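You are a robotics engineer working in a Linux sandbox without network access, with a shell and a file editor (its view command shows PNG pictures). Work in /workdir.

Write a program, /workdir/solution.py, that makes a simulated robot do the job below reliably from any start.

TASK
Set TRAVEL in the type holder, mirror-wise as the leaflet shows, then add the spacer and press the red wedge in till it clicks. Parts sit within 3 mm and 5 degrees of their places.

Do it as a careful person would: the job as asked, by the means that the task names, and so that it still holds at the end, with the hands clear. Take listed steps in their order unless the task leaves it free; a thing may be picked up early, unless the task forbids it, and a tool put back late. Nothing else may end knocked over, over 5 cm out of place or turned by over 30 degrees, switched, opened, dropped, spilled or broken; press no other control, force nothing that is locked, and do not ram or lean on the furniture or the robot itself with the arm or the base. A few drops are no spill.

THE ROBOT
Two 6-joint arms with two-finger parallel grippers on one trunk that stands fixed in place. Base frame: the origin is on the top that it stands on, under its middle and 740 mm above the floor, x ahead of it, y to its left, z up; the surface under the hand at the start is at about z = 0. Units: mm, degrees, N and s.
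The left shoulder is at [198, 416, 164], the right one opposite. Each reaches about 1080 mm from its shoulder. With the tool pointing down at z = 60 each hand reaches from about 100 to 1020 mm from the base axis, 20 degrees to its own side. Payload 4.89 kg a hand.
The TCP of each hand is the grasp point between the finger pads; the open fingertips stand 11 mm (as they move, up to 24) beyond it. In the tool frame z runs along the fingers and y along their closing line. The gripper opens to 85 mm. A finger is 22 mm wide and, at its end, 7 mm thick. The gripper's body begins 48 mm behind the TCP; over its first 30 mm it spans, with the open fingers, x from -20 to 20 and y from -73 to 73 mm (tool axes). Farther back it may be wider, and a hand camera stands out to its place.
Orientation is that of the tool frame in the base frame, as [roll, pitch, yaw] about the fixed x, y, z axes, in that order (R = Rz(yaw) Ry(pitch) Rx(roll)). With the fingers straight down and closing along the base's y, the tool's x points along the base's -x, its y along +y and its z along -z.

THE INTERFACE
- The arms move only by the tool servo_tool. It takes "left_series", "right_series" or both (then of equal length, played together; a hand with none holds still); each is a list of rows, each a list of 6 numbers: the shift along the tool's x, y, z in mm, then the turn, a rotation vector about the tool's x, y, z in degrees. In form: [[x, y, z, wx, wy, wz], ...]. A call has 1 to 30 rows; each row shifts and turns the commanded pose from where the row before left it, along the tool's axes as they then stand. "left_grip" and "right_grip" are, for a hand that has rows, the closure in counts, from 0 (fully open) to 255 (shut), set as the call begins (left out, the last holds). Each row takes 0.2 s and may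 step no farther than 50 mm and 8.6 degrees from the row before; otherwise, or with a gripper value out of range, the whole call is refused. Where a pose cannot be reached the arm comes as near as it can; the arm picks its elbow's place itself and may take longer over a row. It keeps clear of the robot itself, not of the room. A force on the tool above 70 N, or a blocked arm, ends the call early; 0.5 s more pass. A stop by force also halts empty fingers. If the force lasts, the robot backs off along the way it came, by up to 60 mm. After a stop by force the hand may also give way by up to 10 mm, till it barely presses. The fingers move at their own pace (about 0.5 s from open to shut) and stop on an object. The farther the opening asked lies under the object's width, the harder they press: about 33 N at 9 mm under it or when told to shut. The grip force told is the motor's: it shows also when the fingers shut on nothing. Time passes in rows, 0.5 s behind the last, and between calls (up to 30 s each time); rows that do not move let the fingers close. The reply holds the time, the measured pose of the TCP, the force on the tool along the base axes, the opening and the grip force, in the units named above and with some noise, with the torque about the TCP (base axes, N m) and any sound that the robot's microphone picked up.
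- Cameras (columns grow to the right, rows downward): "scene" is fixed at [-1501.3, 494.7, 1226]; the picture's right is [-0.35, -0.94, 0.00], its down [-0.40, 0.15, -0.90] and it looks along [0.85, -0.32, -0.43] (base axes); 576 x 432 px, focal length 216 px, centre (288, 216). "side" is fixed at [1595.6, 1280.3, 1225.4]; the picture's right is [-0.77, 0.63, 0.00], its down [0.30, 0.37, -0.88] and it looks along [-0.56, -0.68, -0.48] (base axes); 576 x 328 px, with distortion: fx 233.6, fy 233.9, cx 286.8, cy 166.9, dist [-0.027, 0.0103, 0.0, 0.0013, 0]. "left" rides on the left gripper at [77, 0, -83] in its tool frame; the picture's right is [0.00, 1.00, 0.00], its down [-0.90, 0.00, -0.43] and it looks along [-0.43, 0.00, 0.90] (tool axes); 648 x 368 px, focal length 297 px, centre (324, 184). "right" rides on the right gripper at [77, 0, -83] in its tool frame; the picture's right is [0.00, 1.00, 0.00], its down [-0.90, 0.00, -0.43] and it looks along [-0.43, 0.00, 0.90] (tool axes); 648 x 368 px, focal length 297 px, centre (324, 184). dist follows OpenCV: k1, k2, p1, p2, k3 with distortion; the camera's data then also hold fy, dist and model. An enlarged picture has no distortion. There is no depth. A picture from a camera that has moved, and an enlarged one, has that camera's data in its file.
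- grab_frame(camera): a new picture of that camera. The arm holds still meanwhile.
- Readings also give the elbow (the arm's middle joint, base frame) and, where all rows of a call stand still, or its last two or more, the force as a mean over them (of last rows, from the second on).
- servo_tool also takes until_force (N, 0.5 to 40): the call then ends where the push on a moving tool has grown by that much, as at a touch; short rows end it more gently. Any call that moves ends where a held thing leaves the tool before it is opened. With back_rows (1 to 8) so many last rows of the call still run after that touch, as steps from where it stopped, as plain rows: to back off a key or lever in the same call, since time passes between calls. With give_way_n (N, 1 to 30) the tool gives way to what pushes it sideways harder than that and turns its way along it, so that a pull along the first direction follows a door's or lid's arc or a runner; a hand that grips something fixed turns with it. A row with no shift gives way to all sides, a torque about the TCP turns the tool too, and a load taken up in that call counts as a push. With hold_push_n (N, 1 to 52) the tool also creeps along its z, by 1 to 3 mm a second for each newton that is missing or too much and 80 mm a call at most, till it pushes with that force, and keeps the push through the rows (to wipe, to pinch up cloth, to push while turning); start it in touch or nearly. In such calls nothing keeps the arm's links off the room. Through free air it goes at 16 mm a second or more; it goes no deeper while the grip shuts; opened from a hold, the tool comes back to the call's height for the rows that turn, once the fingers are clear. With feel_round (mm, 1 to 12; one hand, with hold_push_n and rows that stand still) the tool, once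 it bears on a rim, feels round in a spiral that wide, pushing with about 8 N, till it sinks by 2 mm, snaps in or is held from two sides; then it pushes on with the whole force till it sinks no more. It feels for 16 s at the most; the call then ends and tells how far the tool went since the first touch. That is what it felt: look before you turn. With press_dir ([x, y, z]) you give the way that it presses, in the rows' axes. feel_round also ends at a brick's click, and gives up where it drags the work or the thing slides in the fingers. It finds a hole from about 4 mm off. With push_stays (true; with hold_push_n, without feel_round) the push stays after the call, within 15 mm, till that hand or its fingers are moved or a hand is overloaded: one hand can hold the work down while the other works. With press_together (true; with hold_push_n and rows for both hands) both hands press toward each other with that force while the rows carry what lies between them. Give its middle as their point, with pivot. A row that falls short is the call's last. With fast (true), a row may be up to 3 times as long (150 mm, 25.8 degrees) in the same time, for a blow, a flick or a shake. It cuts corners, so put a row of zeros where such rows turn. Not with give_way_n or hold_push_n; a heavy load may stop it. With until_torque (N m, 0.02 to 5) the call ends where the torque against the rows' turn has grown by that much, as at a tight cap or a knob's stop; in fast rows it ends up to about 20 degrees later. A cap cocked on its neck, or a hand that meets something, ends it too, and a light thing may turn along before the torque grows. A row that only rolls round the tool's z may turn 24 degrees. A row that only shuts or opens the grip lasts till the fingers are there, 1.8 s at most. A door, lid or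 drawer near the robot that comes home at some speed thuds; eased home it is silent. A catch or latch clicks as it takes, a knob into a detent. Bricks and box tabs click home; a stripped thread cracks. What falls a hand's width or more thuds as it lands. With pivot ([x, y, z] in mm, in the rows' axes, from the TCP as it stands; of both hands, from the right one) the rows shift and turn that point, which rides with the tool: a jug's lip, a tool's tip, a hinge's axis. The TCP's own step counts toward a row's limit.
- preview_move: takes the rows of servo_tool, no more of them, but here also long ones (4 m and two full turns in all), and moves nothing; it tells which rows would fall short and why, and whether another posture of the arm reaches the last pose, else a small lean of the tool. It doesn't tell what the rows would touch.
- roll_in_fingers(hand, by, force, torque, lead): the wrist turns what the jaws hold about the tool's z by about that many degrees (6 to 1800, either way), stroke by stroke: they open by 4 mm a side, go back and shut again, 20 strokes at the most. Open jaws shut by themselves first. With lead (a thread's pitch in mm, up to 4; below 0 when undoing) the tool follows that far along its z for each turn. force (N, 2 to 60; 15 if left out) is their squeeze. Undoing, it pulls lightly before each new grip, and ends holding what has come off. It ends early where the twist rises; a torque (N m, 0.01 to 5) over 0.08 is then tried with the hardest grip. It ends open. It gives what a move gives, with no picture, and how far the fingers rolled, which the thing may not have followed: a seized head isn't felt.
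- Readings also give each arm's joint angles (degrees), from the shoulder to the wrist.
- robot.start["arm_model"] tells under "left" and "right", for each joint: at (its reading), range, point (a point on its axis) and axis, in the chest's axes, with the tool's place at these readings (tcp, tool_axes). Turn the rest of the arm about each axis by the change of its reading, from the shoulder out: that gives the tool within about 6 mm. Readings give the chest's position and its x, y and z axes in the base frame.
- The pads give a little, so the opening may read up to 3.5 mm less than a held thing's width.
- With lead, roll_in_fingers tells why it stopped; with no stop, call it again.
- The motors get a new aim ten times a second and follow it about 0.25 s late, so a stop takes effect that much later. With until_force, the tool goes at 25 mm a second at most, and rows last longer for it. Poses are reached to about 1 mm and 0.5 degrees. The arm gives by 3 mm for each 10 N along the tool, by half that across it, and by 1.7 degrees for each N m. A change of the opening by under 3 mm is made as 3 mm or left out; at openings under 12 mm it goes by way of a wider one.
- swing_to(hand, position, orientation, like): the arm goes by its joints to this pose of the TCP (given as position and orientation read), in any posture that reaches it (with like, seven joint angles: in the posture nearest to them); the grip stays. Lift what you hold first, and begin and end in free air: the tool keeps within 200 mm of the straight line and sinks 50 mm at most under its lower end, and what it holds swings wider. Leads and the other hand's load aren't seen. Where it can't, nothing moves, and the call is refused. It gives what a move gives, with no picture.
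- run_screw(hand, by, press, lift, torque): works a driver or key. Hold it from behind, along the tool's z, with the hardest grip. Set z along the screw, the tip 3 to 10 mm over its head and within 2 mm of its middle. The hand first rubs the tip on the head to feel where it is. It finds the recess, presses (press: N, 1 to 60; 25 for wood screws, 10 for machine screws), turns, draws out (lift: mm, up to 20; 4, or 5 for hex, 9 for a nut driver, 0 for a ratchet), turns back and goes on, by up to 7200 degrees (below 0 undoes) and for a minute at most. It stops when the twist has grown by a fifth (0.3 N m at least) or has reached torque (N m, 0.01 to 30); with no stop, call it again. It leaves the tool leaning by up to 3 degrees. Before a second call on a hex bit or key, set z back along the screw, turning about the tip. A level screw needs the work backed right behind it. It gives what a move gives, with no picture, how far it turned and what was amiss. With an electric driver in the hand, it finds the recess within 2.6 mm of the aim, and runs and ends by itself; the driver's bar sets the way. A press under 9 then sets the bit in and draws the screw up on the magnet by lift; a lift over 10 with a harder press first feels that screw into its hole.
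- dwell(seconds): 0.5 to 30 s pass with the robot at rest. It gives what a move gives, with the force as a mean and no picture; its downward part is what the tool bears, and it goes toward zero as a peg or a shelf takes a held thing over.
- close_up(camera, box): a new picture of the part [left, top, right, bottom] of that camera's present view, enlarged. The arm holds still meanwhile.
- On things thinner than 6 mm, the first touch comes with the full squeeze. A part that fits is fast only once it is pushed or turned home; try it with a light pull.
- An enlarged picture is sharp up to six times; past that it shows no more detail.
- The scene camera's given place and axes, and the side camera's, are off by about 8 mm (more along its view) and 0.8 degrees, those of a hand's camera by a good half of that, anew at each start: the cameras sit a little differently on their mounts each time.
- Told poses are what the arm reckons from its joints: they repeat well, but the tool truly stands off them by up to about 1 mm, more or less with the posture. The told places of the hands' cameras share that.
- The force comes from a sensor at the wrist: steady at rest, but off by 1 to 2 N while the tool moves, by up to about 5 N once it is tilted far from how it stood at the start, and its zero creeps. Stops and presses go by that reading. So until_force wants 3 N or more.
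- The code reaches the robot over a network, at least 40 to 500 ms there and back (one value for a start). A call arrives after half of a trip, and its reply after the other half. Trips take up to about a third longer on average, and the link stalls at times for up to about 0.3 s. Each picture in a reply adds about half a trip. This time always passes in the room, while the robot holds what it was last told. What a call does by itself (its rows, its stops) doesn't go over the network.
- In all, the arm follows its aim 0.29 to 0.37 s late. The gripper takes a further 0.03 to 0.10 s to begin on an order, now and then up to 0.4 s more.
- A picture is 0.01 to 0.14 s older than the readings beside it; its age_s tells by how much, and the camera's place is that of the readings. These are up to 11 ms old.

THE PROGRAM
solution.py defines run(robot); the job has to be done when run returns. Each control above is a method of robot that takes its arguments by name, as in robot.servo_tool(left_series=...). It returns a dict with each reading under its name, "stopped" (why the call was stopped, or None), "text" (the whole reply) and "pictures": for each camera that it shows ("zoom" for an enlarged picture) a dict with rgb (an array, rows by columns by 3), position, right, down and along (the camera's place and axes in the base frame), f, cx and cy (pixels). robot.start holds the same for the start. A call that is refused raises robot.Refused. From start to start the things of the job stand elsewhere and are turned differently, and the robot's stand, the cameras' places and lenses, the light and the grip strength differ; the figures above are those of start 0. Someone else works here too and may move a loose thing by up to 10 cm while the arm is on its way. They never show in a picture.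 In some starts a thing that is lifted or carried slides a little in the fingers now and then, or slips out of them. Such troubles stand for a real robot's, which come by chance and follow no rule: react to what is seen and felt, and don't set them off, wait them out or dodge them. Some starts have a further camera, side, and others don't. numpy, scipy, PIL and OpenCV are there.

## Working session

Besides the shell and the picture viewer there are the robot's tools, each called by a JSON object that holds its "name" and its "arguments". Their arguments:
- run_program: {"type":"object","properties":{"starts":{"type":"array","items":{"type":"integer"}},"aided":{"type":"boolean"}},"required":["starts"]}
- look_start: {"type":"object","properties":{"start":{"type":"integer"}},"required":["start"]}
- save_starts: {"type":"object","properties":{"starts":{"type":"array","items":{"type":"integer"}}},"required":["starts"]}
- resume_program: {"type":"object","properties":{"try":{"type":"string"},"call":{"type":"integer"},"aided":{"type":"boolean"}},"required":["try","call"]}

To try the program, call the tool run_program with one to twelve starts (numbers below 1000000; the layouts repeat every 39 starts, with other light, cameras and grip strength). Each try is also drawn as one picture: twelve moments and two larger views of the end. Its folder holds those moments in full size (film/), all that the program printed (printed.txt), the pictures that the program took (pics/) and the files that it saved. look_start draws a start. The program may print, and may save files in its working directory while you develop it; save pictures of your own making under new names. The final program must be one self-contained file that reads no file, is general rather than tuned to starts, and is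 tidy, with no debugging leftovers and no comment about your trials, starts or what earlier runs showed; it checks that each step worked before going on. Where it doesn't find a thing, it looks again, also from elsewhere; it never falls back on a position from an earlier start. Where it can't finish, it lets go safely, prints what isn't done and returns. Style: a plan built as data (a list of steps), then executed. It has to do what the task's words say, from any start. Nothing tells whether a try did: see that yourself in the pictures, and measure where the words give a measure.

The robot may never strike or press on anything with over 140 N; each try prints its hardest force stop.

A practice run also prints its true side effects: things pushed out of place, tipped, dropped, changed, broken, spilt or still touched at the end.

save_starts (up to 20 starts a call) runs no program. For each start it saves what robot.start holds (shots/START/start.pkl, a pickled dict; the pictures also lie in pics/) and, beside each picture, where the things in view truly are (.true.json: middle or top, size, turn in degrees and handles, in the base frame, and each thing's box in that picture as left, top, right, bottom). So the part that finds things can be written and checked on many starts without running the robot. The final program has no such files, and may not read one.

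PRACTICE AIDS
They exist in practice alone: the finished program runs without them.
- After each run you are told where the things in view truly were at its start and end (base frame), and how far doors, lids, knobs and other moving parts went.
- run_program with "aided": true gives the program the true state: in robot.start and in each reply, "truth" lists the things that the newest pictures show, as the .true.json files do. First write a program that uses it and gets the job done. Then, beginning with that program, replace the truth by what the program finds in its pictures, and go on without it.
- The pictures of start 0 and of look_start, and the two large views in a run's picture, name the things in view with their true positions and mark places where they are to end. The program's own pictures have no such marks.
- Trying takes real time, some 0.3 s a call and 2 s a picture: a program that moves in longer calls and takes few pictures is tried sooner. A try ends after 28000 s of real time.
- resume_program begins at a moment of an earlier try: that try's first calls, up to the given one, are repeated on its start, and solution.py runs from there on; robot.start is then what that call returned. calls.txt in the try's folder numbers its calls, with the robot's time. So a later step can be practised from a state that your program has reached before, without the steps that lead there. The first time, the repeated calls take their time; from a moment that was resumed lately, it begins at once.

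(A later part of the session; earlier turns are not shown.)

View /tmp/m0.png

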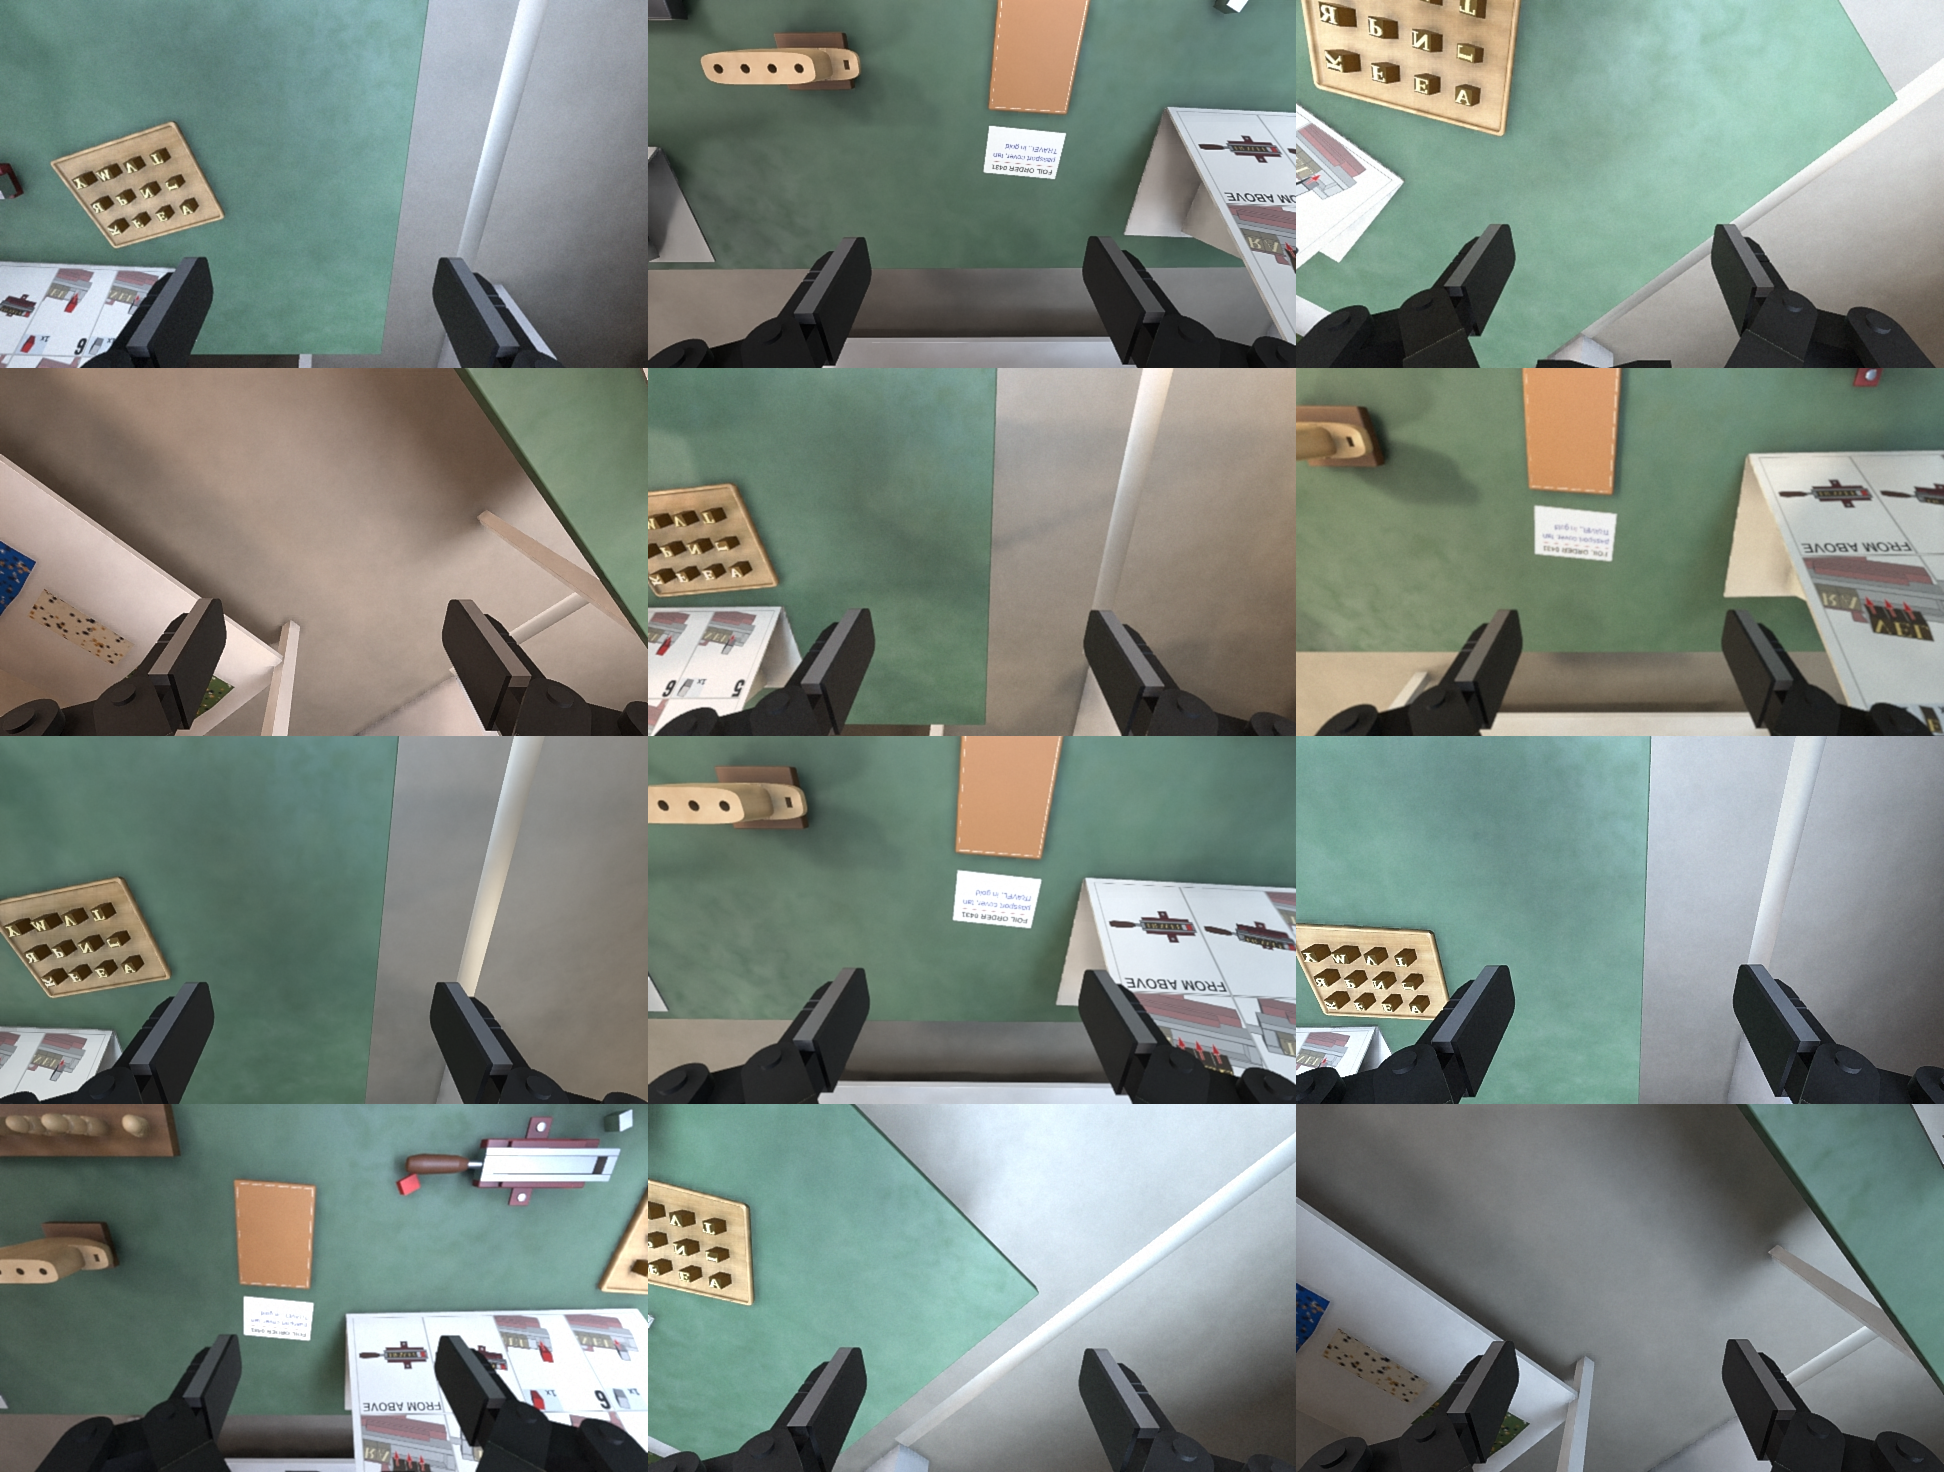

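```bash
cd /workdir; python3 -c "
import pickle,json
names=set()
for s in range(40):
    d=pickle.load(open(f'shots/{s}/start.pkl','rb'))
    t=json.load(open(f'shots/{s}/pics/000_left.true.json'))
    o={}
    for th in t['things']:
        names.add(th['name']); o[th['name']]=th
    def f(n):
        if n in o: return '%s(%d,%d,%d)'%(n.split()[-1] if 'letter' not in n else n.split()[2],o[n]['centre'][0],o[n]['centre'][1],o[n]['yaw'])
        return ''
    print(s,[int(x) for x in d['left_position']],[int(x) for x in d['right_position']],d['pictures']['left']['f'],d['pictures']['left']['rgb'].shape[:2],*[f(n) for n in ['brass letter t type','brass letter l type','type case','steel spacer','red locking wedge','foil stamp leaflet','passport cover']+[n for n in o if 'hold' in n]])
print(names)
"
```

```text
0 [206, 921, 343] [474, 13, 295] 297.1 (368, 648) t(277,689,-72) l(318,702,18)  spacer(364,285,-24)   cover(410,85,-94)
1 [466, 578, 252] [653, -281, 272] 297.1 (368, 648) t(357,439,-106) l(398,427,-16) case(381,367,-106)    
2 [206, 925, 329] [473, 36, 263] 297.1 (368, 648) t(263,558,-84) l(305,562,6)    leaflet(527,393,-89) cover(410,-15,-94)
3 [207, 915, 304] [474, 2, 256] 297.1 (368, 648) t(293,618,-79) l(336,626,11)  spacer(178,316,-142) wedge(299,197,43)  cover(410,35,-94)
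4 [207, 917, 297] [384, 54, 288] 297.1 (368, 648) t(368,606,-94) l(411,603,-4)  spacer(277,369,116) wedge(343,149,116) leaflet(614,294,-89) cover(410,-15,-94)
5 [312, 785, 347] [653, -281, 272] 297.1 (368, 648) t(337,424,-105) l(379,413,-15)    leaflet(418,36,-134) 
6 [206, 924, 294] [473, 43, 275] 297.1 (368, 648) t(286,651,-88) l(329,653,2)    leaflet(574,381,-99) cover(410,35,-94)
7 [207, 923, 257] [466, 88, 331] 297.1 (368, 648) t(298,586,-84) l(341,590,6)    leaflet(564,399,-88) cover(410,35,-94)
8 [484, 531, 326] [653, -282, 271] 297.1 (368, 648) t(457,347,-153) l(476,309,-63) case(420,281,-153) spacer(167,208,43)  leaflet(504,13,-133) 
9 [207, 919, 347] [474, 18, 319] 297.1 (368, 648) t(271,671,-86) l(314,674,4)    leaflet(585,372,-92) cover(410,35,-94)
10 [314, 786, 294] [653, -282, 272] 297.1 (368, 648) t(373,462,-144) l(398,427,-54)    leaflet(479,73,-153) 
11 [306, 779, 303] [653, -282, 272] 297.1 (368, 648) t(378,446,-170) l(386,403,-80)    leaflet(495,55,-150) 
12 [547, 587, 334] [653, -282, 272] 297.1 (368, 648)      leaflet(477,18,-139) 
13 [150, 793, 330] [653, -281, 272] 297.1 (368, 648) t(333,488,-111) l(373,473,-21)    leaflet(520,37,-134) 
14 [425, 654, 293] [653, -281, 271] 297.1 (368, 648) t(312,404,-105) l(354,393,-15) case(338,332,-105) spacer(143,21,25) wedge(65,138,83) leaflet(473,48,-151) 
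15 [515, 541, 351] [653, -281, 272] 297.1 (368, 648) t(370,432,-124) l(406,407,-34) case(371,355,-124)   leaflet(490,59,-147) 
16 [207, 921, 264] [474, 10, 326] 297.1 (368, 648) t(365,683,-120) l(402,661,-30) case(371,607,-120)   leaflet(613,351,-88) cover(410,35,-94)
17 [412, 446, 314] [653, -281, 271] 297.1 (368, 648) t(370,487,-138) l(399,455,-48) case(352,413,-138)   leaflet(455,16,-139) 
18 [207, 914, 324] [474, 0, 266] 297.1 (368, 648) t(305,596,-75) l(347,608,15)   wedge(427,152,52) leaflet(601,356,-88) cover(410,35,-94)
19 [206, 922, 264] [387, 25, 341] 297.1 (368, 648) t(262,736,-71) l(303,750,19) case(323,690,-71)  wedge(367,221,-59)  cover(360,135,-94)
20 [378, 469, 269] [653, -281, 272] 297.1 (368, 648) t(437,370,-112) l(477,354,-22) case(453,296,-112)   leaflet(483,-24,-135) 
21 [451, 491, 268] [653, -282, 271] 297.1 (368, 648) t(513,351,-164) l(525,310,-74) case(465,292,-164)  wedge(232,48,-81) leaflet(488,-27,-134) 
22 [207, 916, 335] [474, 27, 278] 297.1 (368, 648) t(217,599,-57) l(254,623,33)    leaflet(566,405,-91) cover(360,35,-94)
23 [309, 782, 324] [474, 23, 316] 297.1 (368, 648)   case(182,609,-88)  wedge(114,246,8)  cover(360,85,-94)
24 [350, 894, 358] [474, 27, 257] 297.1 (368, 648)     wedge(163,127,-81)  cover(310,135,-94)
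25 [293, 768, 259] [465, 92, 284] 297.1 (368, 648) t(164,627,-75) l(206,638,15) case(222,577,-75)    cover(360,85,-94)
26 [208, 911, 275] [467, 85, 281] 297.1 (368, 648) t(215,632,-83) l(258,637,7) case(266,574,-83)   leaflet(486,403,-86) cover(360,85,-94)
27 [351, 887, 275] [474, 5, 280] 297.1 (368, 648)   case(202,703,-89)    cover(360,135,-94)
28 [323, 497, 289] [653, -282, 272] 297.1 (368, 648) t(346,428,-125) l(382,403,-35) case(346,352,-125)   leaflet(526,24,-135) 
29 [207, 917, 257] [386, 46, 353] 297.1 (368, 648) t(252,665,-59) l(288,687,31) case(321,633,-59)    cover(360,85,-94)
30 [342, 487, 346] [473, 37, 298] 297.1 (368, 648) t(315,539,-82) l(357,545,8) case(366,483,-82)   leaflet(614,286,-90) cover(410,-15,-94)
31 [450, 645, 299] [653, -281, 271] 297.1 (368, 648) t(458,345,-129) l(491,318,-39)   wedge(251,61,26) leaflet(491,3,-134) 
32 [334, 520, 278] [385, 44, 325] 297.1 (368, 648) t(313,637,-69) l(353,653,21) case(376,594,-69) spacer(375,273,73) wedge(213,352,-85)  cover(410,35,-94)
33 [331, 506, 327] [387, 30, 326] 297.1 (368, 648) t(295,539,-52) l(329,566,38) case(368,516,-52)  wedge(170,82,59)  cover(410,35,-94)
34 [350, 898, 329] [470, 61, 274] 297.1 (368, 648)      leaflet(476,402,-74) cover(360,85,-94)
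35 [544, 565, 344] [653, -282, 272] 297.1 (368, 648) t(447,371,-118) l(485,351,-28) case(456,295,-118)   leaflet(541,20,-136) 
36 [207, 921, 315] [474, 2, 273] 297.1 (368, 648) t(326,621,-82) l(368,627,8)     cover(410,35,-94)
37 [313, 785, 264] [385, 55, 329] 297.1 (368, 648) t(244,727,-123) l(280,704,-33) case(246,651,-123) spacer(276,349,-131)   
38 [305, 777, 318] [653, -281, 272] 297.1 (368, 648) t(433,434,-165) l(444,392,-75)  spacer(162,170,30) wedge(324,160,178) leaflet(451,10,-139) 
39 [208, 916, 302] [388, 10, 353] 297.1 (368, 648) t(277,689,-72) l(318,702,18)  spacer(364,285,-24)   cover(410,85,-94)
{'passport cover', 'brass letter t type', 'wooden palm', 'medium wooden finger', 'long wooden finger', 'palm block', 'brass letter y type', 'type case', 'brass letter v type', 'brass letter e type', 'brass letter r type', 'red locking wedge', 'brass letter n type', 'steel spacer', 'brass letter f type', 'brass letter k type', 'foil order slip', 'brass letter l type', 'finger block', 'brass letter p type', 'short wooden finger', 'wooden thumb', 'brass letter a type', 'brass letter w type', 'foil stamp leaflet'}
```

{"name": "look_start", "arguments": {"start": 4}}

```text
time_s: 0.0
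left_position: [207.5, 917.1, 297.8]
left_orientation: [-180.0, 0.0, -180.0]
left_wrist_force: [0.0, 0.0, 0.0]
left_moment: [0.0, 0.0, 0.0]
left_gripper_width: 85.1
left_grip_force: 0.1
left_joint angles: [-88.4, 1.6, 0.0, 95.6, 97.2, 90.0, -88.4]
left_elbow: [67.1, 431.9, 588.9]
right_position: [384.9, 54.7, 288.3]
right_orientation: [179.9, 0.0, 180.0]
right_wrist_force: [0.0, 0.0, 0.0]
right_moment: [0.0, 0.0, 0.0]
right_gripper_width: 85.1
right_grip_force: 0.2
right_joint angles: [42.1, 9.6, 0.0, 88.2, 97.8, 90.0, 42.2]
right_elbow: [108.1, -366.8, 583.0]
chest position: [0.2, 0.0, 164.1]
chest axes: [[1.0, 0.0, 0.0], [0.0, 1.0, 0.0], [0.0, 0.0, 1.0]]
head pan, tilt: [47.5, 65.0]
pictures: runs/003_start4/pics/000_scene.png, runs/003_start4/pics/000_right.png, runs/003_start4/pics/000_left.png
```

View /workdir/runs/003_start4/pics/000_right.png

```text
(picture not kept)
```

```bash
cd /workdir; python3 -c "
from PIL import Image
W=Image.new('RGB',(648*3,368*4))
for n,(s,c) in enumerate([(8,'left'),(14,'left'),(17,'left'),(19,'right'),(20,'left'),(21,'left'),(23,'right'),(24,'right'),(30,'left'),(32,'left'),(33,'right'),(37,'right')]):
    W.paste(Image.open(f'shots/{s}/pics/000_{c}.png'),((n%3)*648,(n//3)*368))
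W.save(f'/tmp/m0.png')
"
```

```text
(no output)
```

View /tmp/m0.png

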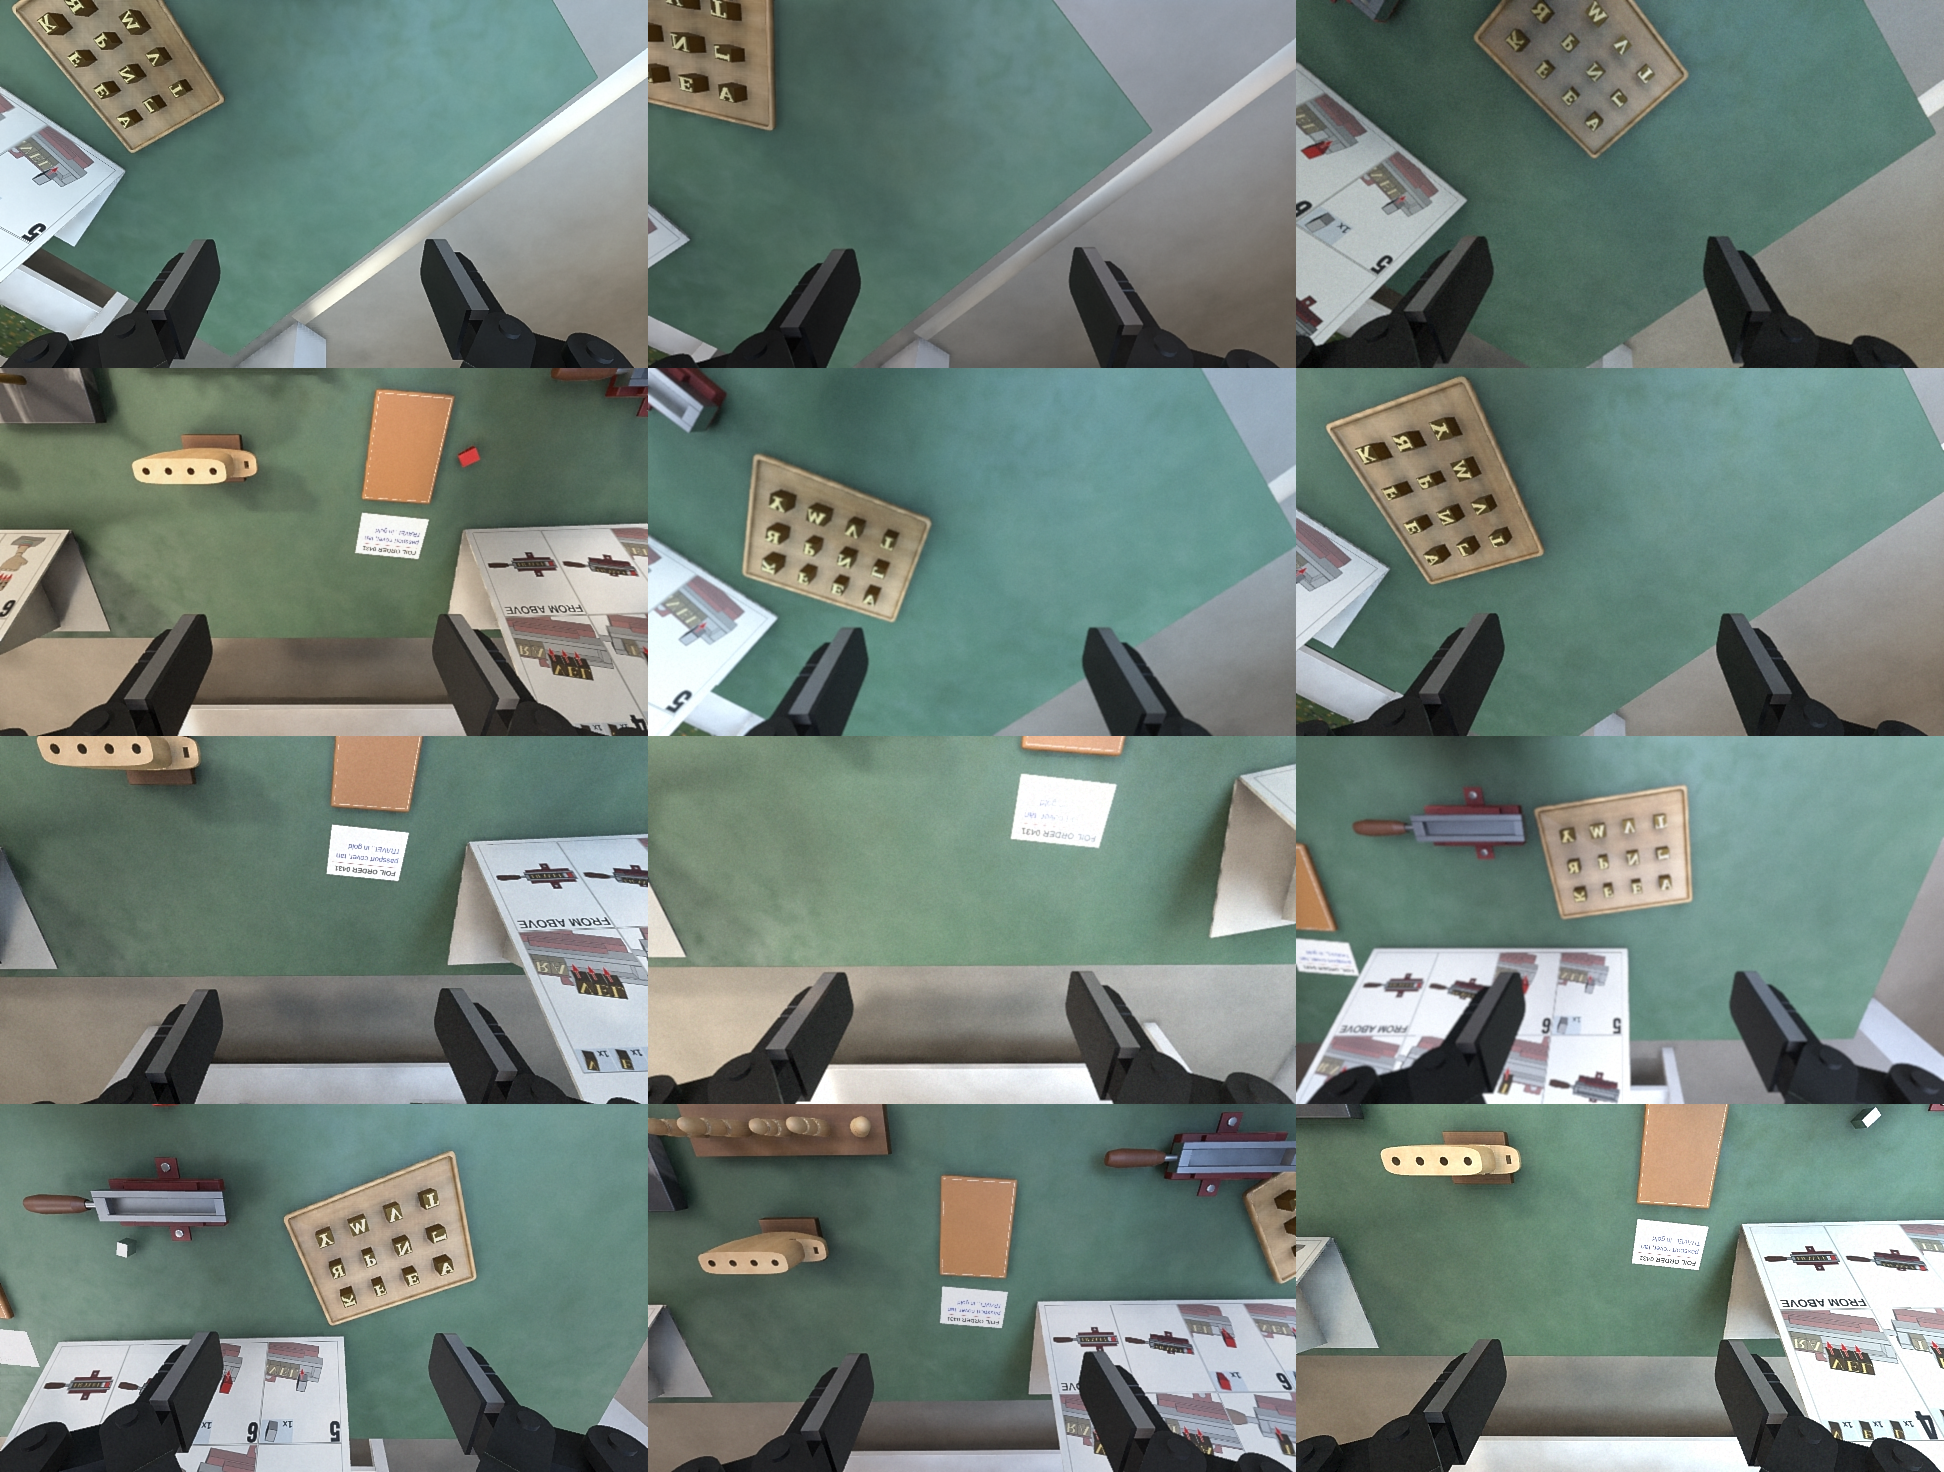

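```bash
cd /workdir; python3 -c "
import json
for s in [4,14,19,32,38]:
    t=json.load(open(f'shots/{s}/pics/000_left.true.json'))
    for th in t['things']:
        if 'wedge' in th['name'] or 'spacer' in th['name'] or 'leaf' in th['name'] or 'case' in th['name']: print(s,th)
    print([k for k in t])
"
mkdir -p dev
cat > dev/lib.py <<'EOF'
import numpy as np, cv2, pickle
from scipy.spatial.transform import Rotation as Rot

def R_of(o): return Rot.from_euler('xyz', o, degrees=True).as_matrix()
def down(yaw, pitch=0.0):
    """tool pointing down, tool x at base heading yaw; pitch tilts about tool y"""
    return Rot.from_euler('z', yaw, degrees=True).as_matrix() @ np.diag([1., -1, -1]) @ Rot.from_euler('y', pitch, degrees=True).as_matrix()

class Arm:
    def __init__(s, robot, side):
        s.r = robot; s.side = side; s.last = robot.start
        s.p = np.array(robot.start[side + '_position'], float); s.R = R_of(robot.start[side + '_orientation'])
    def read(s, rep):
        s.last = rep
        s.p = np.array(rep[s.side + '_position'], float); s.R = R_of(rep[s.side + '_orientation'])
    def rows(s, p, R, step=40., ang=8., n=None):
        d = np.array(p, float) - s.p; w = Rot.from_matrix(s.R.T @ R).as_rotvec()
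        n = n or max(1, int(np.ceil(max(np.linalg.norm(d) / step, np.degrees(np.linalg.norm(w)) / ang))))
        out = []
        for i in range(n):
            Ri = s.R @ Rot.from_rotvec(w * i / n).as_matrix()
            out.append([float(x) for x in np.r_[Ri.T @ d / n, np.degrees(w) / n]])
        return out
    def move(s, p, R=None, grip=None, step=40., ang=8., n=None, **kw):
        R = s.R if R is None else R
        rows = s.rows(p, R, step, ang, n)
        for i in range(0, len(rows), 30):
            a = {s.side + '_series': rows[i:i + 30]}
            if grip is not None: a[s.side + '_grip'] = int(grip)
            rep = s.r.servo_tool(**a, **kw)
        s.read(rep)
        print('move', np.round(p, 1), '->', s.p, rep[s.side + '_orientation'], rep['stopped'], list(rep.get('pictures', {})))
        return rep
EOF
cat > dev/explore1.py <<'EOF'
def run(robot):
    L = Arm(robot, 'left')
    pics = []
    def shot(name, box=None):
        rep = robot.grab_frame(camera='left') if box is None else robot.close_up(camera='left', box=box)
        for k, p in rep['pictures'].items():
            print(name, k, p['rgb'].shape, {a: b for a, b in p.items() if a != 'rgb'})
            pics.append((name, p))
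        return rep
    print(robot.start.get('truth'))
    rep = L.move([330, 500, 330], down(180))
    print(rep['text'])
    rep = L.move([330, 330, 330], down(180, -35))
    shot('a')
    rep = shot('az', [162, 92, 486, 276]); print(rep['text'])
    L.move([340, 330, 250], down(180, 55))
    shot('leaf')
    for b in [[0,0,324,184],[162,0,486,184],[324,0,648,184],[162,92,486,276]]:
        shot('leafz', b)
    L.move([330, 330, 250], down(180, 0))
    L.move([300, 330, 130], down(180, 0))
    shot('h'); shot('hz', [162, 0, 486, 184])
    pickle.dump(pics, open('pics1.pkl', 'wb'))
EOF
cat dev/lib.py dev/explore1.py > solution.py
```

```text
4 {'name': 'steel spacer', 'centre': [277.0, 369.0, 10.0], 'size': [12.0, 17.0, 20.0], 'yaw': 116.0, 'tilt': 0, 'foot_top_z': [0.0, 21.0]}
4 {'name': 'red locking wedge', 'centre': [343.0, 149.0, 4.0], 'size': [14.0, 17.0, 22.0], 'yaw': 116.0, 'tilt': 77, 'foot_top_z': [-5.0, 14.0]}
4 {'name': 'foil stamp leaflet', 'centre': [614.0, 294.0, 133.0], 'size': [420.0, 193.0, 265.0], 'yaw': -89.0, 'tilt': 0, 'foot_top_z': [0.0, 265.0], 'box': [0, 290, 97, 341]}
['time_s', 'things']
14 {'name': 'steel spacer', 'centre': [143.0, 21.0, 10.0], 'size': [12.0, 17.0, 20.0], 'yaw': 25.0, 'tilt': 0, 'foot_top_z': [0.0, 21.0]}
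14 {'name': 'red locking wedge', 'centre': [65.0, 138.0, 4.0], 'size': [14.0, 17.0, 22.0], 'yaw': 83.0, 'tilt': 77, 'foot_top_z': [-5.0, 14.0]}
14 {'name': 'foil stamp leaflet', 'centre': [473.0, 48.0, 133.0], 'size': [420.0, 193.0, 265.0], 'yaw': -151.0, 'tilt': 0, 'foot_top_z': [0.0, 265.0], 'box': [0, 202, 44, 268]}
14 {'name': 'type case', 'centre': [338.0, 332.0, 6.0], 'size': [205.0, 165.0, 11.0], 'yaw': -105.0, 'tilt': 0, 'foot_top_z': [0.0, 11.0], 'box': [0, 0, 128, 130]}
['time_s', 'things']
19 {'name': 'red locking wedge', 'centre': [367.0, 221.0, 4.0], 'size': [14.0, 17.0, 22.0], 'yaw': -59.0, 'tilt': 77, 'foot_top_z': [-5.0, 14.0]}
19 {'name': 'type case', 'centre': [323.0, 690.0, 6.0], 'size': [205.0, 165.0, 11.0], 'yaw': -71.0, 'tilt': 0, 'foot_top_z': [0.0, 11.0], 'box': [34, 119, 244, 272]}
['time_s', 'things']
32 {'name': 'steel spacer', 'centre': [375.0, 273.0, 10.0], 'size': [12.0, 17.0, 20.0], 'yaw': 73.0, 'tilt': 0, 'foot_top_z': [0.0, 21.0], 'box': [117, 134, 137, 154]}
32 {'name': 'red locking wedge', 'centre': [213.0, 352.0, 4.0], 'size': [14.0, 17.0, 22.0], 'yaw': -85.0, 'tilt': 77, 'foot_top_z': [-5.0, 14.0], 'box': [153, 0, 179, 2]}
32 {'name': 'type case', 'centre': [376.0, 594.0, 6.0], 'size': [205.0, 165.0, 11.0], 'yaw': -69.0, 'tilt': 0, 'foot_top_z': [0.0, 11.0], 'box': [284, 47, 477, 221]}
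['time_s', 'things']
38 {'name': 'steel spacer', 'centre': [162.0, 170.0, 10.0], 'size': [12.0, 17.0, 20.0], 'yaw': 30.0, 'tilt': 0, 'foot_top_z': [0.0, 21.0]}
38 {'name': 'red locking wedge', 'centre': [324.0, 160.0, 4.0], 'size': [14.0, 17.0, 22.0], 'yaw': 178.0, 'tilt': 77, 'foot_top_z': [-5.0, 14.0]}
38 {'name': 'foil stamp leaflet', 'centre': [451.0, 10.0, 133.0], 'size': [420.0, 193.0, 265.0], 'yaw': -139.0, 'tilt': 0, 'foot_top_z': [0.0, 265.0]}
['time_s', 'things']
```

{"name": "run_program", "arguments": {"starts": [32], "aided": true}}

```text
start 32: the program ran to its end; ended at 16 s after 14 calls; force stops 0; side effects: none; picture: runs/004_start32/film.png
truly, at the start (base frame, mm): brass letter t type middle [313.0, 637.0, 17.0], turned -69.0 degrees; brass letter r type middle [399.0, 536.0, 17.0], turned 111.0 degrees; brass letter a type middle [393.0, 669.0, 17.0], turned 111.0 degrees; brass letter v type middle [328.0, 598.0, 17.0], turned -69.0 degrees; brass letter e type middle [408.0, 629.0, 17.0], turned -69.0 degrees; brass letter l type middle [353.0, 653.0, 17.0], turned 21.0 degrees; steel spacer middle [375.0, 273.0, 10.0], turned 73.0 degrees; red locking wedge middle [213.0, 352.0, 4.0], turned -85.0 degrees; brass letter y type middle [359.0, 520.0, 17.0], turned -69.0 degrees; brass letter w type middle [343.0, 559.0, 17.0], turned 111.0 degrees; brass letter p type middle [383.0, 575.0, 17.0], turned -69.0 degrees; brass letter n type middle [368.0, 614.0, 17.0], turned -69.0 degrees; brass letter k type middle [439.0, 551.0, 17.0], turned 21.0 degrees; brass letter f type middle [423.0, 590.0, 17.0], turned -69.0 degrees; type case middle [376.0, 594.0, 6.0], turned -69.0 degrees; passport cover middle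 [410.0, 35.0, 5.0], turned -94.0 degrees
truly, at the end (base frame, mm): brass letter r type middle [399.0, 536.0, 17.0], turned 111.0 degrees; steel spacer middle [375.0, 273.0, 10.0], turned 73.0 degrees; red locking wedge middle [213.0, 352.0, 4.0], turned -85.0 degrees; brass letter y type middle [359.0, 520.0, 17.0], turned -69.0 degrees; brass letter w type middle [343.0, 559.0, 17.0], turned 111.0 degrees; brass letter p type middle [383.0, 575.0, 17.0], turned -69.0 degrees; brass letter k type middle [439.0, 551.0, 17.0], turned 21.0 degrees; type case middle [376.0, 594.0, 6.0], turned -69.0 degrees; foil stamp leaflet middle [612.0, 341.0, 133.0], turned -88.0 degrees; brass letter f type middle [423.0, 590.0, 17.0], turned -69.0 degrees; passport cover middle [410.0, 35.0, 5.0], turned -94.0 degrees; wooden thumb middle [285.0, -89.0, 44.0], turned -90.0 degrees; medium wooden finger middle [285.0, -139.0, 50.0], turned -90.0 degrees; foil order slip middle [535.0, 30.0, 0.0], turned -96.0 degrees; short wooden finger middle [285.0, -185.0, 42.0], turned -90.0 degrees; wooden palm middle [420.0, -213.0, 57.0], turned -90.0 degrees
01.3, 382.3]), 'right': array([-0.0011,  1.    , -0.008 ]), 'down': array([0.6971, 0.0065, 0.717 ]), 'along': array([ 0.717 , -0.0047, -0.6971]), 'f': 297.1, 'cx': 324.0, 'cy': 184.0, 'age_s': 0.035}
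az zoom (368, 648, 3) {'position': array([229.3, 401.3, 382.3]), 'right': array([-0.0011,  1.    , -0.0081]), 'down': array([0.6971, 0.0065, 0.717 ]), 'along': array([ 0.717 , -0.0047, -0.6971]), 'f': 594.3, 'cx': 324.0, 'cy': 184.0, 'age_s': 0.02}
2.00 times; it has an f, cx and cy of its own
move [340 330 250] -> [339.6 329.8 250.2] [179.9, -54.9, 179.8] None []
leaf left (368, 648, 3) {'position': array([363.3, 329.9, 361.1]), 'right': array([ 4.4e-03,  1.0e+00, -6.0e-04]), 'down': array([ 0.8706, -0.0041, -0.4921]), 'along': array([-0.4921,  0.0016, -0.8706]), 'f': 297.1, 'cx': 324.0, 'cy': 184.0, 'age_s': 0.035}
leafz zoom (368, 648, 3) {'position': array([363.3, 330. , 361.1]), 'right': array([ 4.e-03,  1.e+00, -8.e-04]), 'down': array([ 0.8709, -0.0039, -0.4916]), 'along': array([-0.4916,  0.0012, -0.8709]), 'f': 594.3, 'cx': 648.0, 'cy': 368.0, 'age_s': 0.027}
leafz zoom (368, 648, 3) {'position': array([363.3, 330. , 361.1]), 'right': array([ 4.1e-03,  1.0e+00, -8.0e-04]), 'down': array([ 0.8709, -0.0039, -0.4915]), 'along': array([-0.4915,  0.0013, -0.8709]), 'f': 594.3, 'cx': 324.0, 'cy': 368.0, 'age_s': 0.049}
leafz zoom (368, 648, 3) {'position': array([363.3, 330. , 361.1]), 'right': array([ 4.1e-03,  1.0e+00, -8.0e-04]), 'down': array([ 0.8709, -0.0039, -0.4915]), 'along': array([-0.4915,  0.0013, -0.8709]), 'f': 594.3, 'cx': 0.0, 'cy': 368.0, 'age_s': 0.048}
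leafz zoom (368, 648, 3) {'position': array([363.3, 330. , 361.1]), 'right': array([ 4.e-03,  1.e+00, -8.e-04]), 'down': array([ 0.8709, -0.0039, -0.4915]), 'along': array([-0.4915,  0.0013, -0.8709]), 'f': 594.3, 'cx': 324.0, 'cy': 184.0, 'age_s': 0.037}
move [330 330 250] -> [330.2 329.5 250.1] [179.9, 0.0, -179.7] None []
move [300 330 130] -> [299.9 330.1 130.3] [-179.8, 0.1, 179.9] None []
h left (368, 648, 3) {'position': array([222.7, 331.1, 213.5]), 'right': array([ 0.0048,  1.    , -0.0063]), 'down': array([ 0.9016, -0.0015,  0.4327]), 'along': array([ 0.4326, -0.0078, -0.9016]), 'f': 297.1, 'cx': 324.0, 'cy': 184.0, 'age_s': 0.053}
hz zoom (368, 648, 3) {'position': array([222.8, 331.1, 213.5]), 'right': array([ 0.0047,  1.    , -0.0064]), 'down': array([ 0.9016, -0.0014,  0.4326]), 'along': array([ 0.4326, -0.0078, -0.9016]), 'f': 594.3, 'cx': 324.0, 'cy': 368.0, 'age_s': 0.022}
```

```bash
cd /workdir; ls -R runs/004_start32; cut -c1-400 runs/004_start32/printed.txt | head -40; cat runs/004_start32/calls.txt | cut -c1-300
```

```text
runs/004_start32:
calls.txt
film
film.png
pics
pics1.pkl
printed.txt
solution.py

runs/004_start32/film:
00_0s.png
01_0s.png
02_7s.png
03_7s.png
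04_7s.png
05_7s.png
06_13s.png
07_13s.png
08_13s.png
09_13s.png
10_16s.png
11_16s.png

runs/004_start32/pics:
000_left.json
000_left.png
000_right.json
000_right.png
000_scene.json
000_scene.png
000_side.json
000_side.png
003_left.json
003_left.png
004_zoom.json
004_zoom.png
007_left.json
007_left.png
008_zoom.json
008_zoom.png
009_zoom.json
009_zoom.png
010_zoom.json
010_zoom.png
011_zoom.json
011_zoom.png
015_left.json
015_left.png
016_zoom.json
016_zoom.png
[{'name': 'brass letter t type', 'centre': [313.0, 637.0, 17.0], 'size': [15.0, 17.0, 24.0], 'yaw': -69.0, 'tilt': 0, 'foot_top_z': [5.0, 29.0]}, {'name': 'brass letter r type', 'centre': [399.0, 536.0, 17.0], 'size': [16.0, 17.0, 24.0], 'yaw': 111.0, 'tilt': 0, 'foot_top_z': [5.0, 29.0]}, {'name': 'brass letter a type', 'centre': [393.0, 669.0, 17.0], 'size': [17.0, 17.0, 24.0], 'yaw': 111.0, 'ti
move [330 500 330] -> [329.9 500.2 330.1] [179.7, 0.0, -180.0] None []
time_s: 1.3
left_position: [329.9, 500.2, 330.1]
left_orientation: [179.7, 0.0, -180.0]
left_wrist_force: [0.1, -0.1, -0.1]
left_moment: [0.03, 0.03, -0.01]
left_gripper_width: 85.1
left_grip_force: 0.0
left_joint angles: [-44.8, -34.5, 0.0, 116.1, 81.8, 90.2, -44.8]
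left_elbow: [-106.0, 246.0, 514.0]
right_position: [385.9, 44.9, 325.0]
right_orientation: [-180.0, 0.0, 180.0]
right_wrist_force: [0.3, 0.2, -0.2]
right_moment: [-0.02, 0.04, 0.0]
right_gripper_width: 85.1
right_grip_force: 0.0
right_joint angles: [41.3, 8.2, 0.0, 84.4, 92.5, 90.0, 41.4]
right_elbow: [100.9, -374.8, 585.1]
left joints allow a turn about the tool's z of: [130.0, -220.0]
chest position: [0.1, -0.0, 163.9]
chest axes: [[1.0, 0.0, 0.0], [0.0, 1.0, 0.0], [0.0, 0.0, 1.0]]
head pan, tilt: [34.2, 51.9]
move [330 330 330] -> [330.4 400.9 330.7] [-179.7, 20.2, -179.8] None []
a left (368, 648, 3) {'position': array([229.2, 401.3, 382.3]), 'right': array([-0.0011,  1.    , -0.008 ]), 'down': array([0.6971, 0.0065, 0.717 ]), 'along': array([ 0.717 , -0.0047, -0.6971]), 'f': 297.1, 'cx': 324.0, 'cy': 184.0, 'age_s': 0.035}
az zoom (368, 648, 3) {'position': array([229.3, 401.3, 382.3]), 'right': array([-0.0011,  1.    , -0.0081]), 'down': array([0.6971, 0.0065, 0.717 ]), 'along': array([ 0.717 , -0.0047, -0.6971]), 'f': 594.3, 'cx': 324.0, 'cy': 184.0, 'age_s': 0.02}
2.00 times; it has an f, cx and cy of its own
move [340 330 250] -> [339.6 329.8 250.2] [179.9, -54.9, 179.8] None []
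leaf left (368, 648, 3) {'position': array([363.3, 329.9, 361.1]), 'right': array([ 4.4e-03,  1.0e+00, -6.0e-04]), 'down': array([ 0.8706, -0.0041, -0.4921]), 'along': array([-0.4921,  0.0016, -0.8706]), 'f': 297.1, 'cx': 324.0, 'cy': 184.0, 'age_s': 0.035}
leafz zoom (368, 648, 3) {'position': array([363.3, 330. , 361.1]), 'right': array([ 4.e-03,  1.e+00, -8.e-04]), 'down': array([ 0.8709, -0.0039, -0.4916]), 'along': array([-0.4916,  0.0012, -0.8709]), 'f': 594.3, 'cx': 648.0, 'cy': 368.0, 'age_s': 0.027}
leafz zoom (368, 648, 3) {'position': array([363.3, 330. , 361.1]), 'right': array([ 4.1e-03,  1.0e+00, -8.0e-04]), 'down': array([ 0.8709, -0.0039, -0.4915]), 'along': array([-0.4915,  0.0013, -0.8709]), 'f': 594.3, 'cx': 324.0, 'cy': 368.0, 'age_s': 0.049}
leafz zoom (368, 648, 3) {'position': array([363.3, 330. , 361.1]), 'right': array([ 4.1e-03,  1.0e+00, -8.0e-04]), 'down': array([ 0.8709, -0.0039, -0.4915]), 'along': array([-0.4915,  0.0013, -0.8709]), 'f': 594.3, 'cx': 0.0, 'cy': 368.0, 'age_s': 0.048}
leafz zoom (368, 648, 3) {'position': array([363.3, 330. , 361.1]), 'right': array([ 4.e-03,  1.e+00, -8.e-04]), 'down': array([ 0.8709, -0.0039, -0.4915]), 'along': array([-0.4915,  0.0013, -0.8709]), 'f': 594.3, 'cx': 324.0, 'cy': 184.0, 'age_s': 0.037}
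move [330 330 250] -> [330.2 329.5 250.1] [179.9, 0.0, -179.7] None []
move [300 330 130] -> [299.9 330.1 130.3] [-179.8, 0.1, 179.9] None []
h left (368, 648, 3) {'position': array([222.7, 331.1, 213.5]), 'right': array([ 0.0048,  1.    , -0.0063]), 'down': array([ 0.9016, -0.0015,  0.4327]), 'along': array([ 0.4326, -0.0078, -0.9016]), 'f': 297.1, 'cx': 324.0, 'cy': 184.0, 'age_s': 0.053}
hz zoom (368, 648, 3) {'position': array([222.8, 331.1, 213.5]), 'right': array([ 0.0047,  1.    , -0.0064]), 'down': array([ 0.9016, -0.0014,  0.4326]), 'along': array([ 0.4326, -0.0078, -0.9016]), 'f': 594.3, 'cx': 324.0, 'cy': 368.0, 'age_s': 0.022}
1 1.3 s servo_tool
2 3.2 s servo_tool
3 3.5 s grab_frame
4 4.2 s close_up
5 7.4 s servo_tool
6 7.8 s grab_frame
7 8.3 s close_up
8 8.9 s close_up
9 9.5 s close_up
10 10.1 s close_up
11 12.8 s servo_tool
12 14.8 s servo_tool
13 15.2 s grab_frame
14 15.8 s close_up
```

View /workdir/runs/004_start32/film.png

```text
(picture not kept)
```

```bash
cd /workdir; cat > dev/mont.py <<'EOF'
import sys
from PIL import Image
out, cols, files = sys.argv[1], int(sys.argv[2]), sys.argv[3:]
ims=[Image.open(f).convert('RGB') for f in files]
w=max(i.width for i in ims); h=max(i.height for i in ims)
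W=Image.new('RGB',(w*cols,h*((len(ims)+cols-1)//cols)))
for n,i in enumerate(ims): W.paste(i,((n%cols)*w,(n//cols)*h))
W.save(out)
EOF
cd runs/004_start32/pics; python3 /workdir/dev/mont.py /tmp/m0.png 2 003_left.png 004_zoom.png 007_left.png 011_zoom.png 015_left.png 016_zoom.png
```

```text
(no output)
```

View /tmp/m0.png

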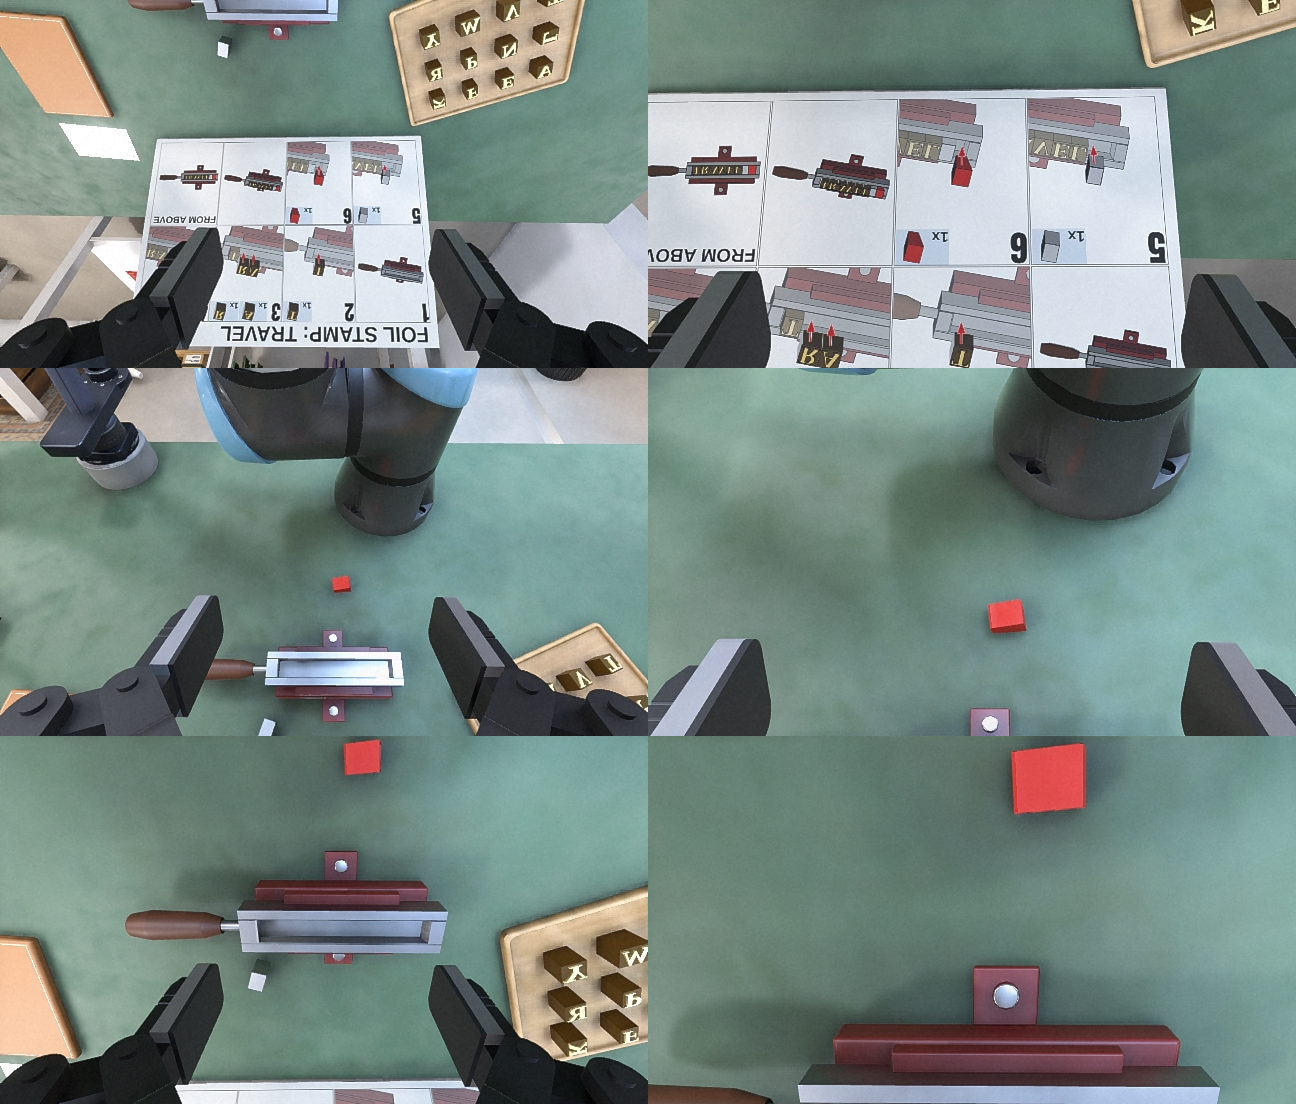

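```bash
cd /workdir; cat > dev/explore2.py <<'EOF'
def project(p, P):
    d = np.asarray(P, float) - p['position']
    z = d @ p['along']
    return np.array([p['cx'] + p['f'] * (d @ p['right']) / z, p['cy'] + p['f'] * (d @ p['down']) / z])
def camdata(A):
    R = A.R
    return dict(position=A.p + R @ [77, 0, -83], right=R @ [0, 1, 0], down=R @ [-.9017, 0, -.4324], along=R @ [-.4324, 0, .9017], f=297.1, cx=324, cy=184)
def run(robot):
    L = Arm(robot, 'left')
    pics = []
    def shot(name, box=None):
        rep = robot.grab_frame(camera='left') if box is None else robot.close_up(camera='left', box=[float(b) for b in box])
        for k, p in rep['pictures'].items():
            pics.append((name, p))
        return rep
    def zoom(name, P, z):
        u, v = project(camdata(L), P)
        w, h = 324 / z, 184 / z
        u = np.clip(u, w, 648 - w); v = np.clip(v, h, 368 - h)
        shot(name, [u - w, v - h, u + w, v + h])
    L.move([380, 400, 330], down(180, -10))
    L.move([440, 340, 330], down(180, -20))
    shot('leaf')
    for v in (110, 170, 230):
        for u in (210, 324, 438):
            shot('leafz', [u - 81, v - 46, u + 81, v + 46])
    L.move([380, 330, 250], down(180, 0))
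    L.move([300, 330, 130], down(180, 0))
    shot('h')
    for P in ([300, 280, 40], [300, 330, 40], [300, 380, 40]): zoom('hz', P, 4)
    zoom('sp', [375, 273, 10], 6)
    zoom('w', [213, 352, 5], 6)
    L.move([330, 330, 130], down(180, 25.6))
    shot('h2')
    for P in ([300, 280, 40], [300, 330, 40], [300, 380, 40]): zoom('hz', P, 4)
    zoom('sp', [375, 273, 10], 6)
    zoom('w', [213, 352, 5], 6)
    L.move([330, 450, 150], down(180, 10))
    shot('h3')
    zoom('w', [213, 352, 5], 6)
    zoom('hz', [300, 280, 40], 4)
    L.move([376, 594, 130], down(180+21, 25.6))
    shot('c')
    zoom('cz', [376, 594, 29], 2)
    for P in ([313, 637, 29], [399, 536, 29], [393, 669, 29], [328, 598, 29], [408, 629, 29], [353, 653, 29]): zoom('lz', P, 6)
    pickle.dump(pics, open('pics2.pkl', 'wb'))
EOF
cat dev/lib.py dev/explore2.py > solution.py
```

```text
(no output)
```

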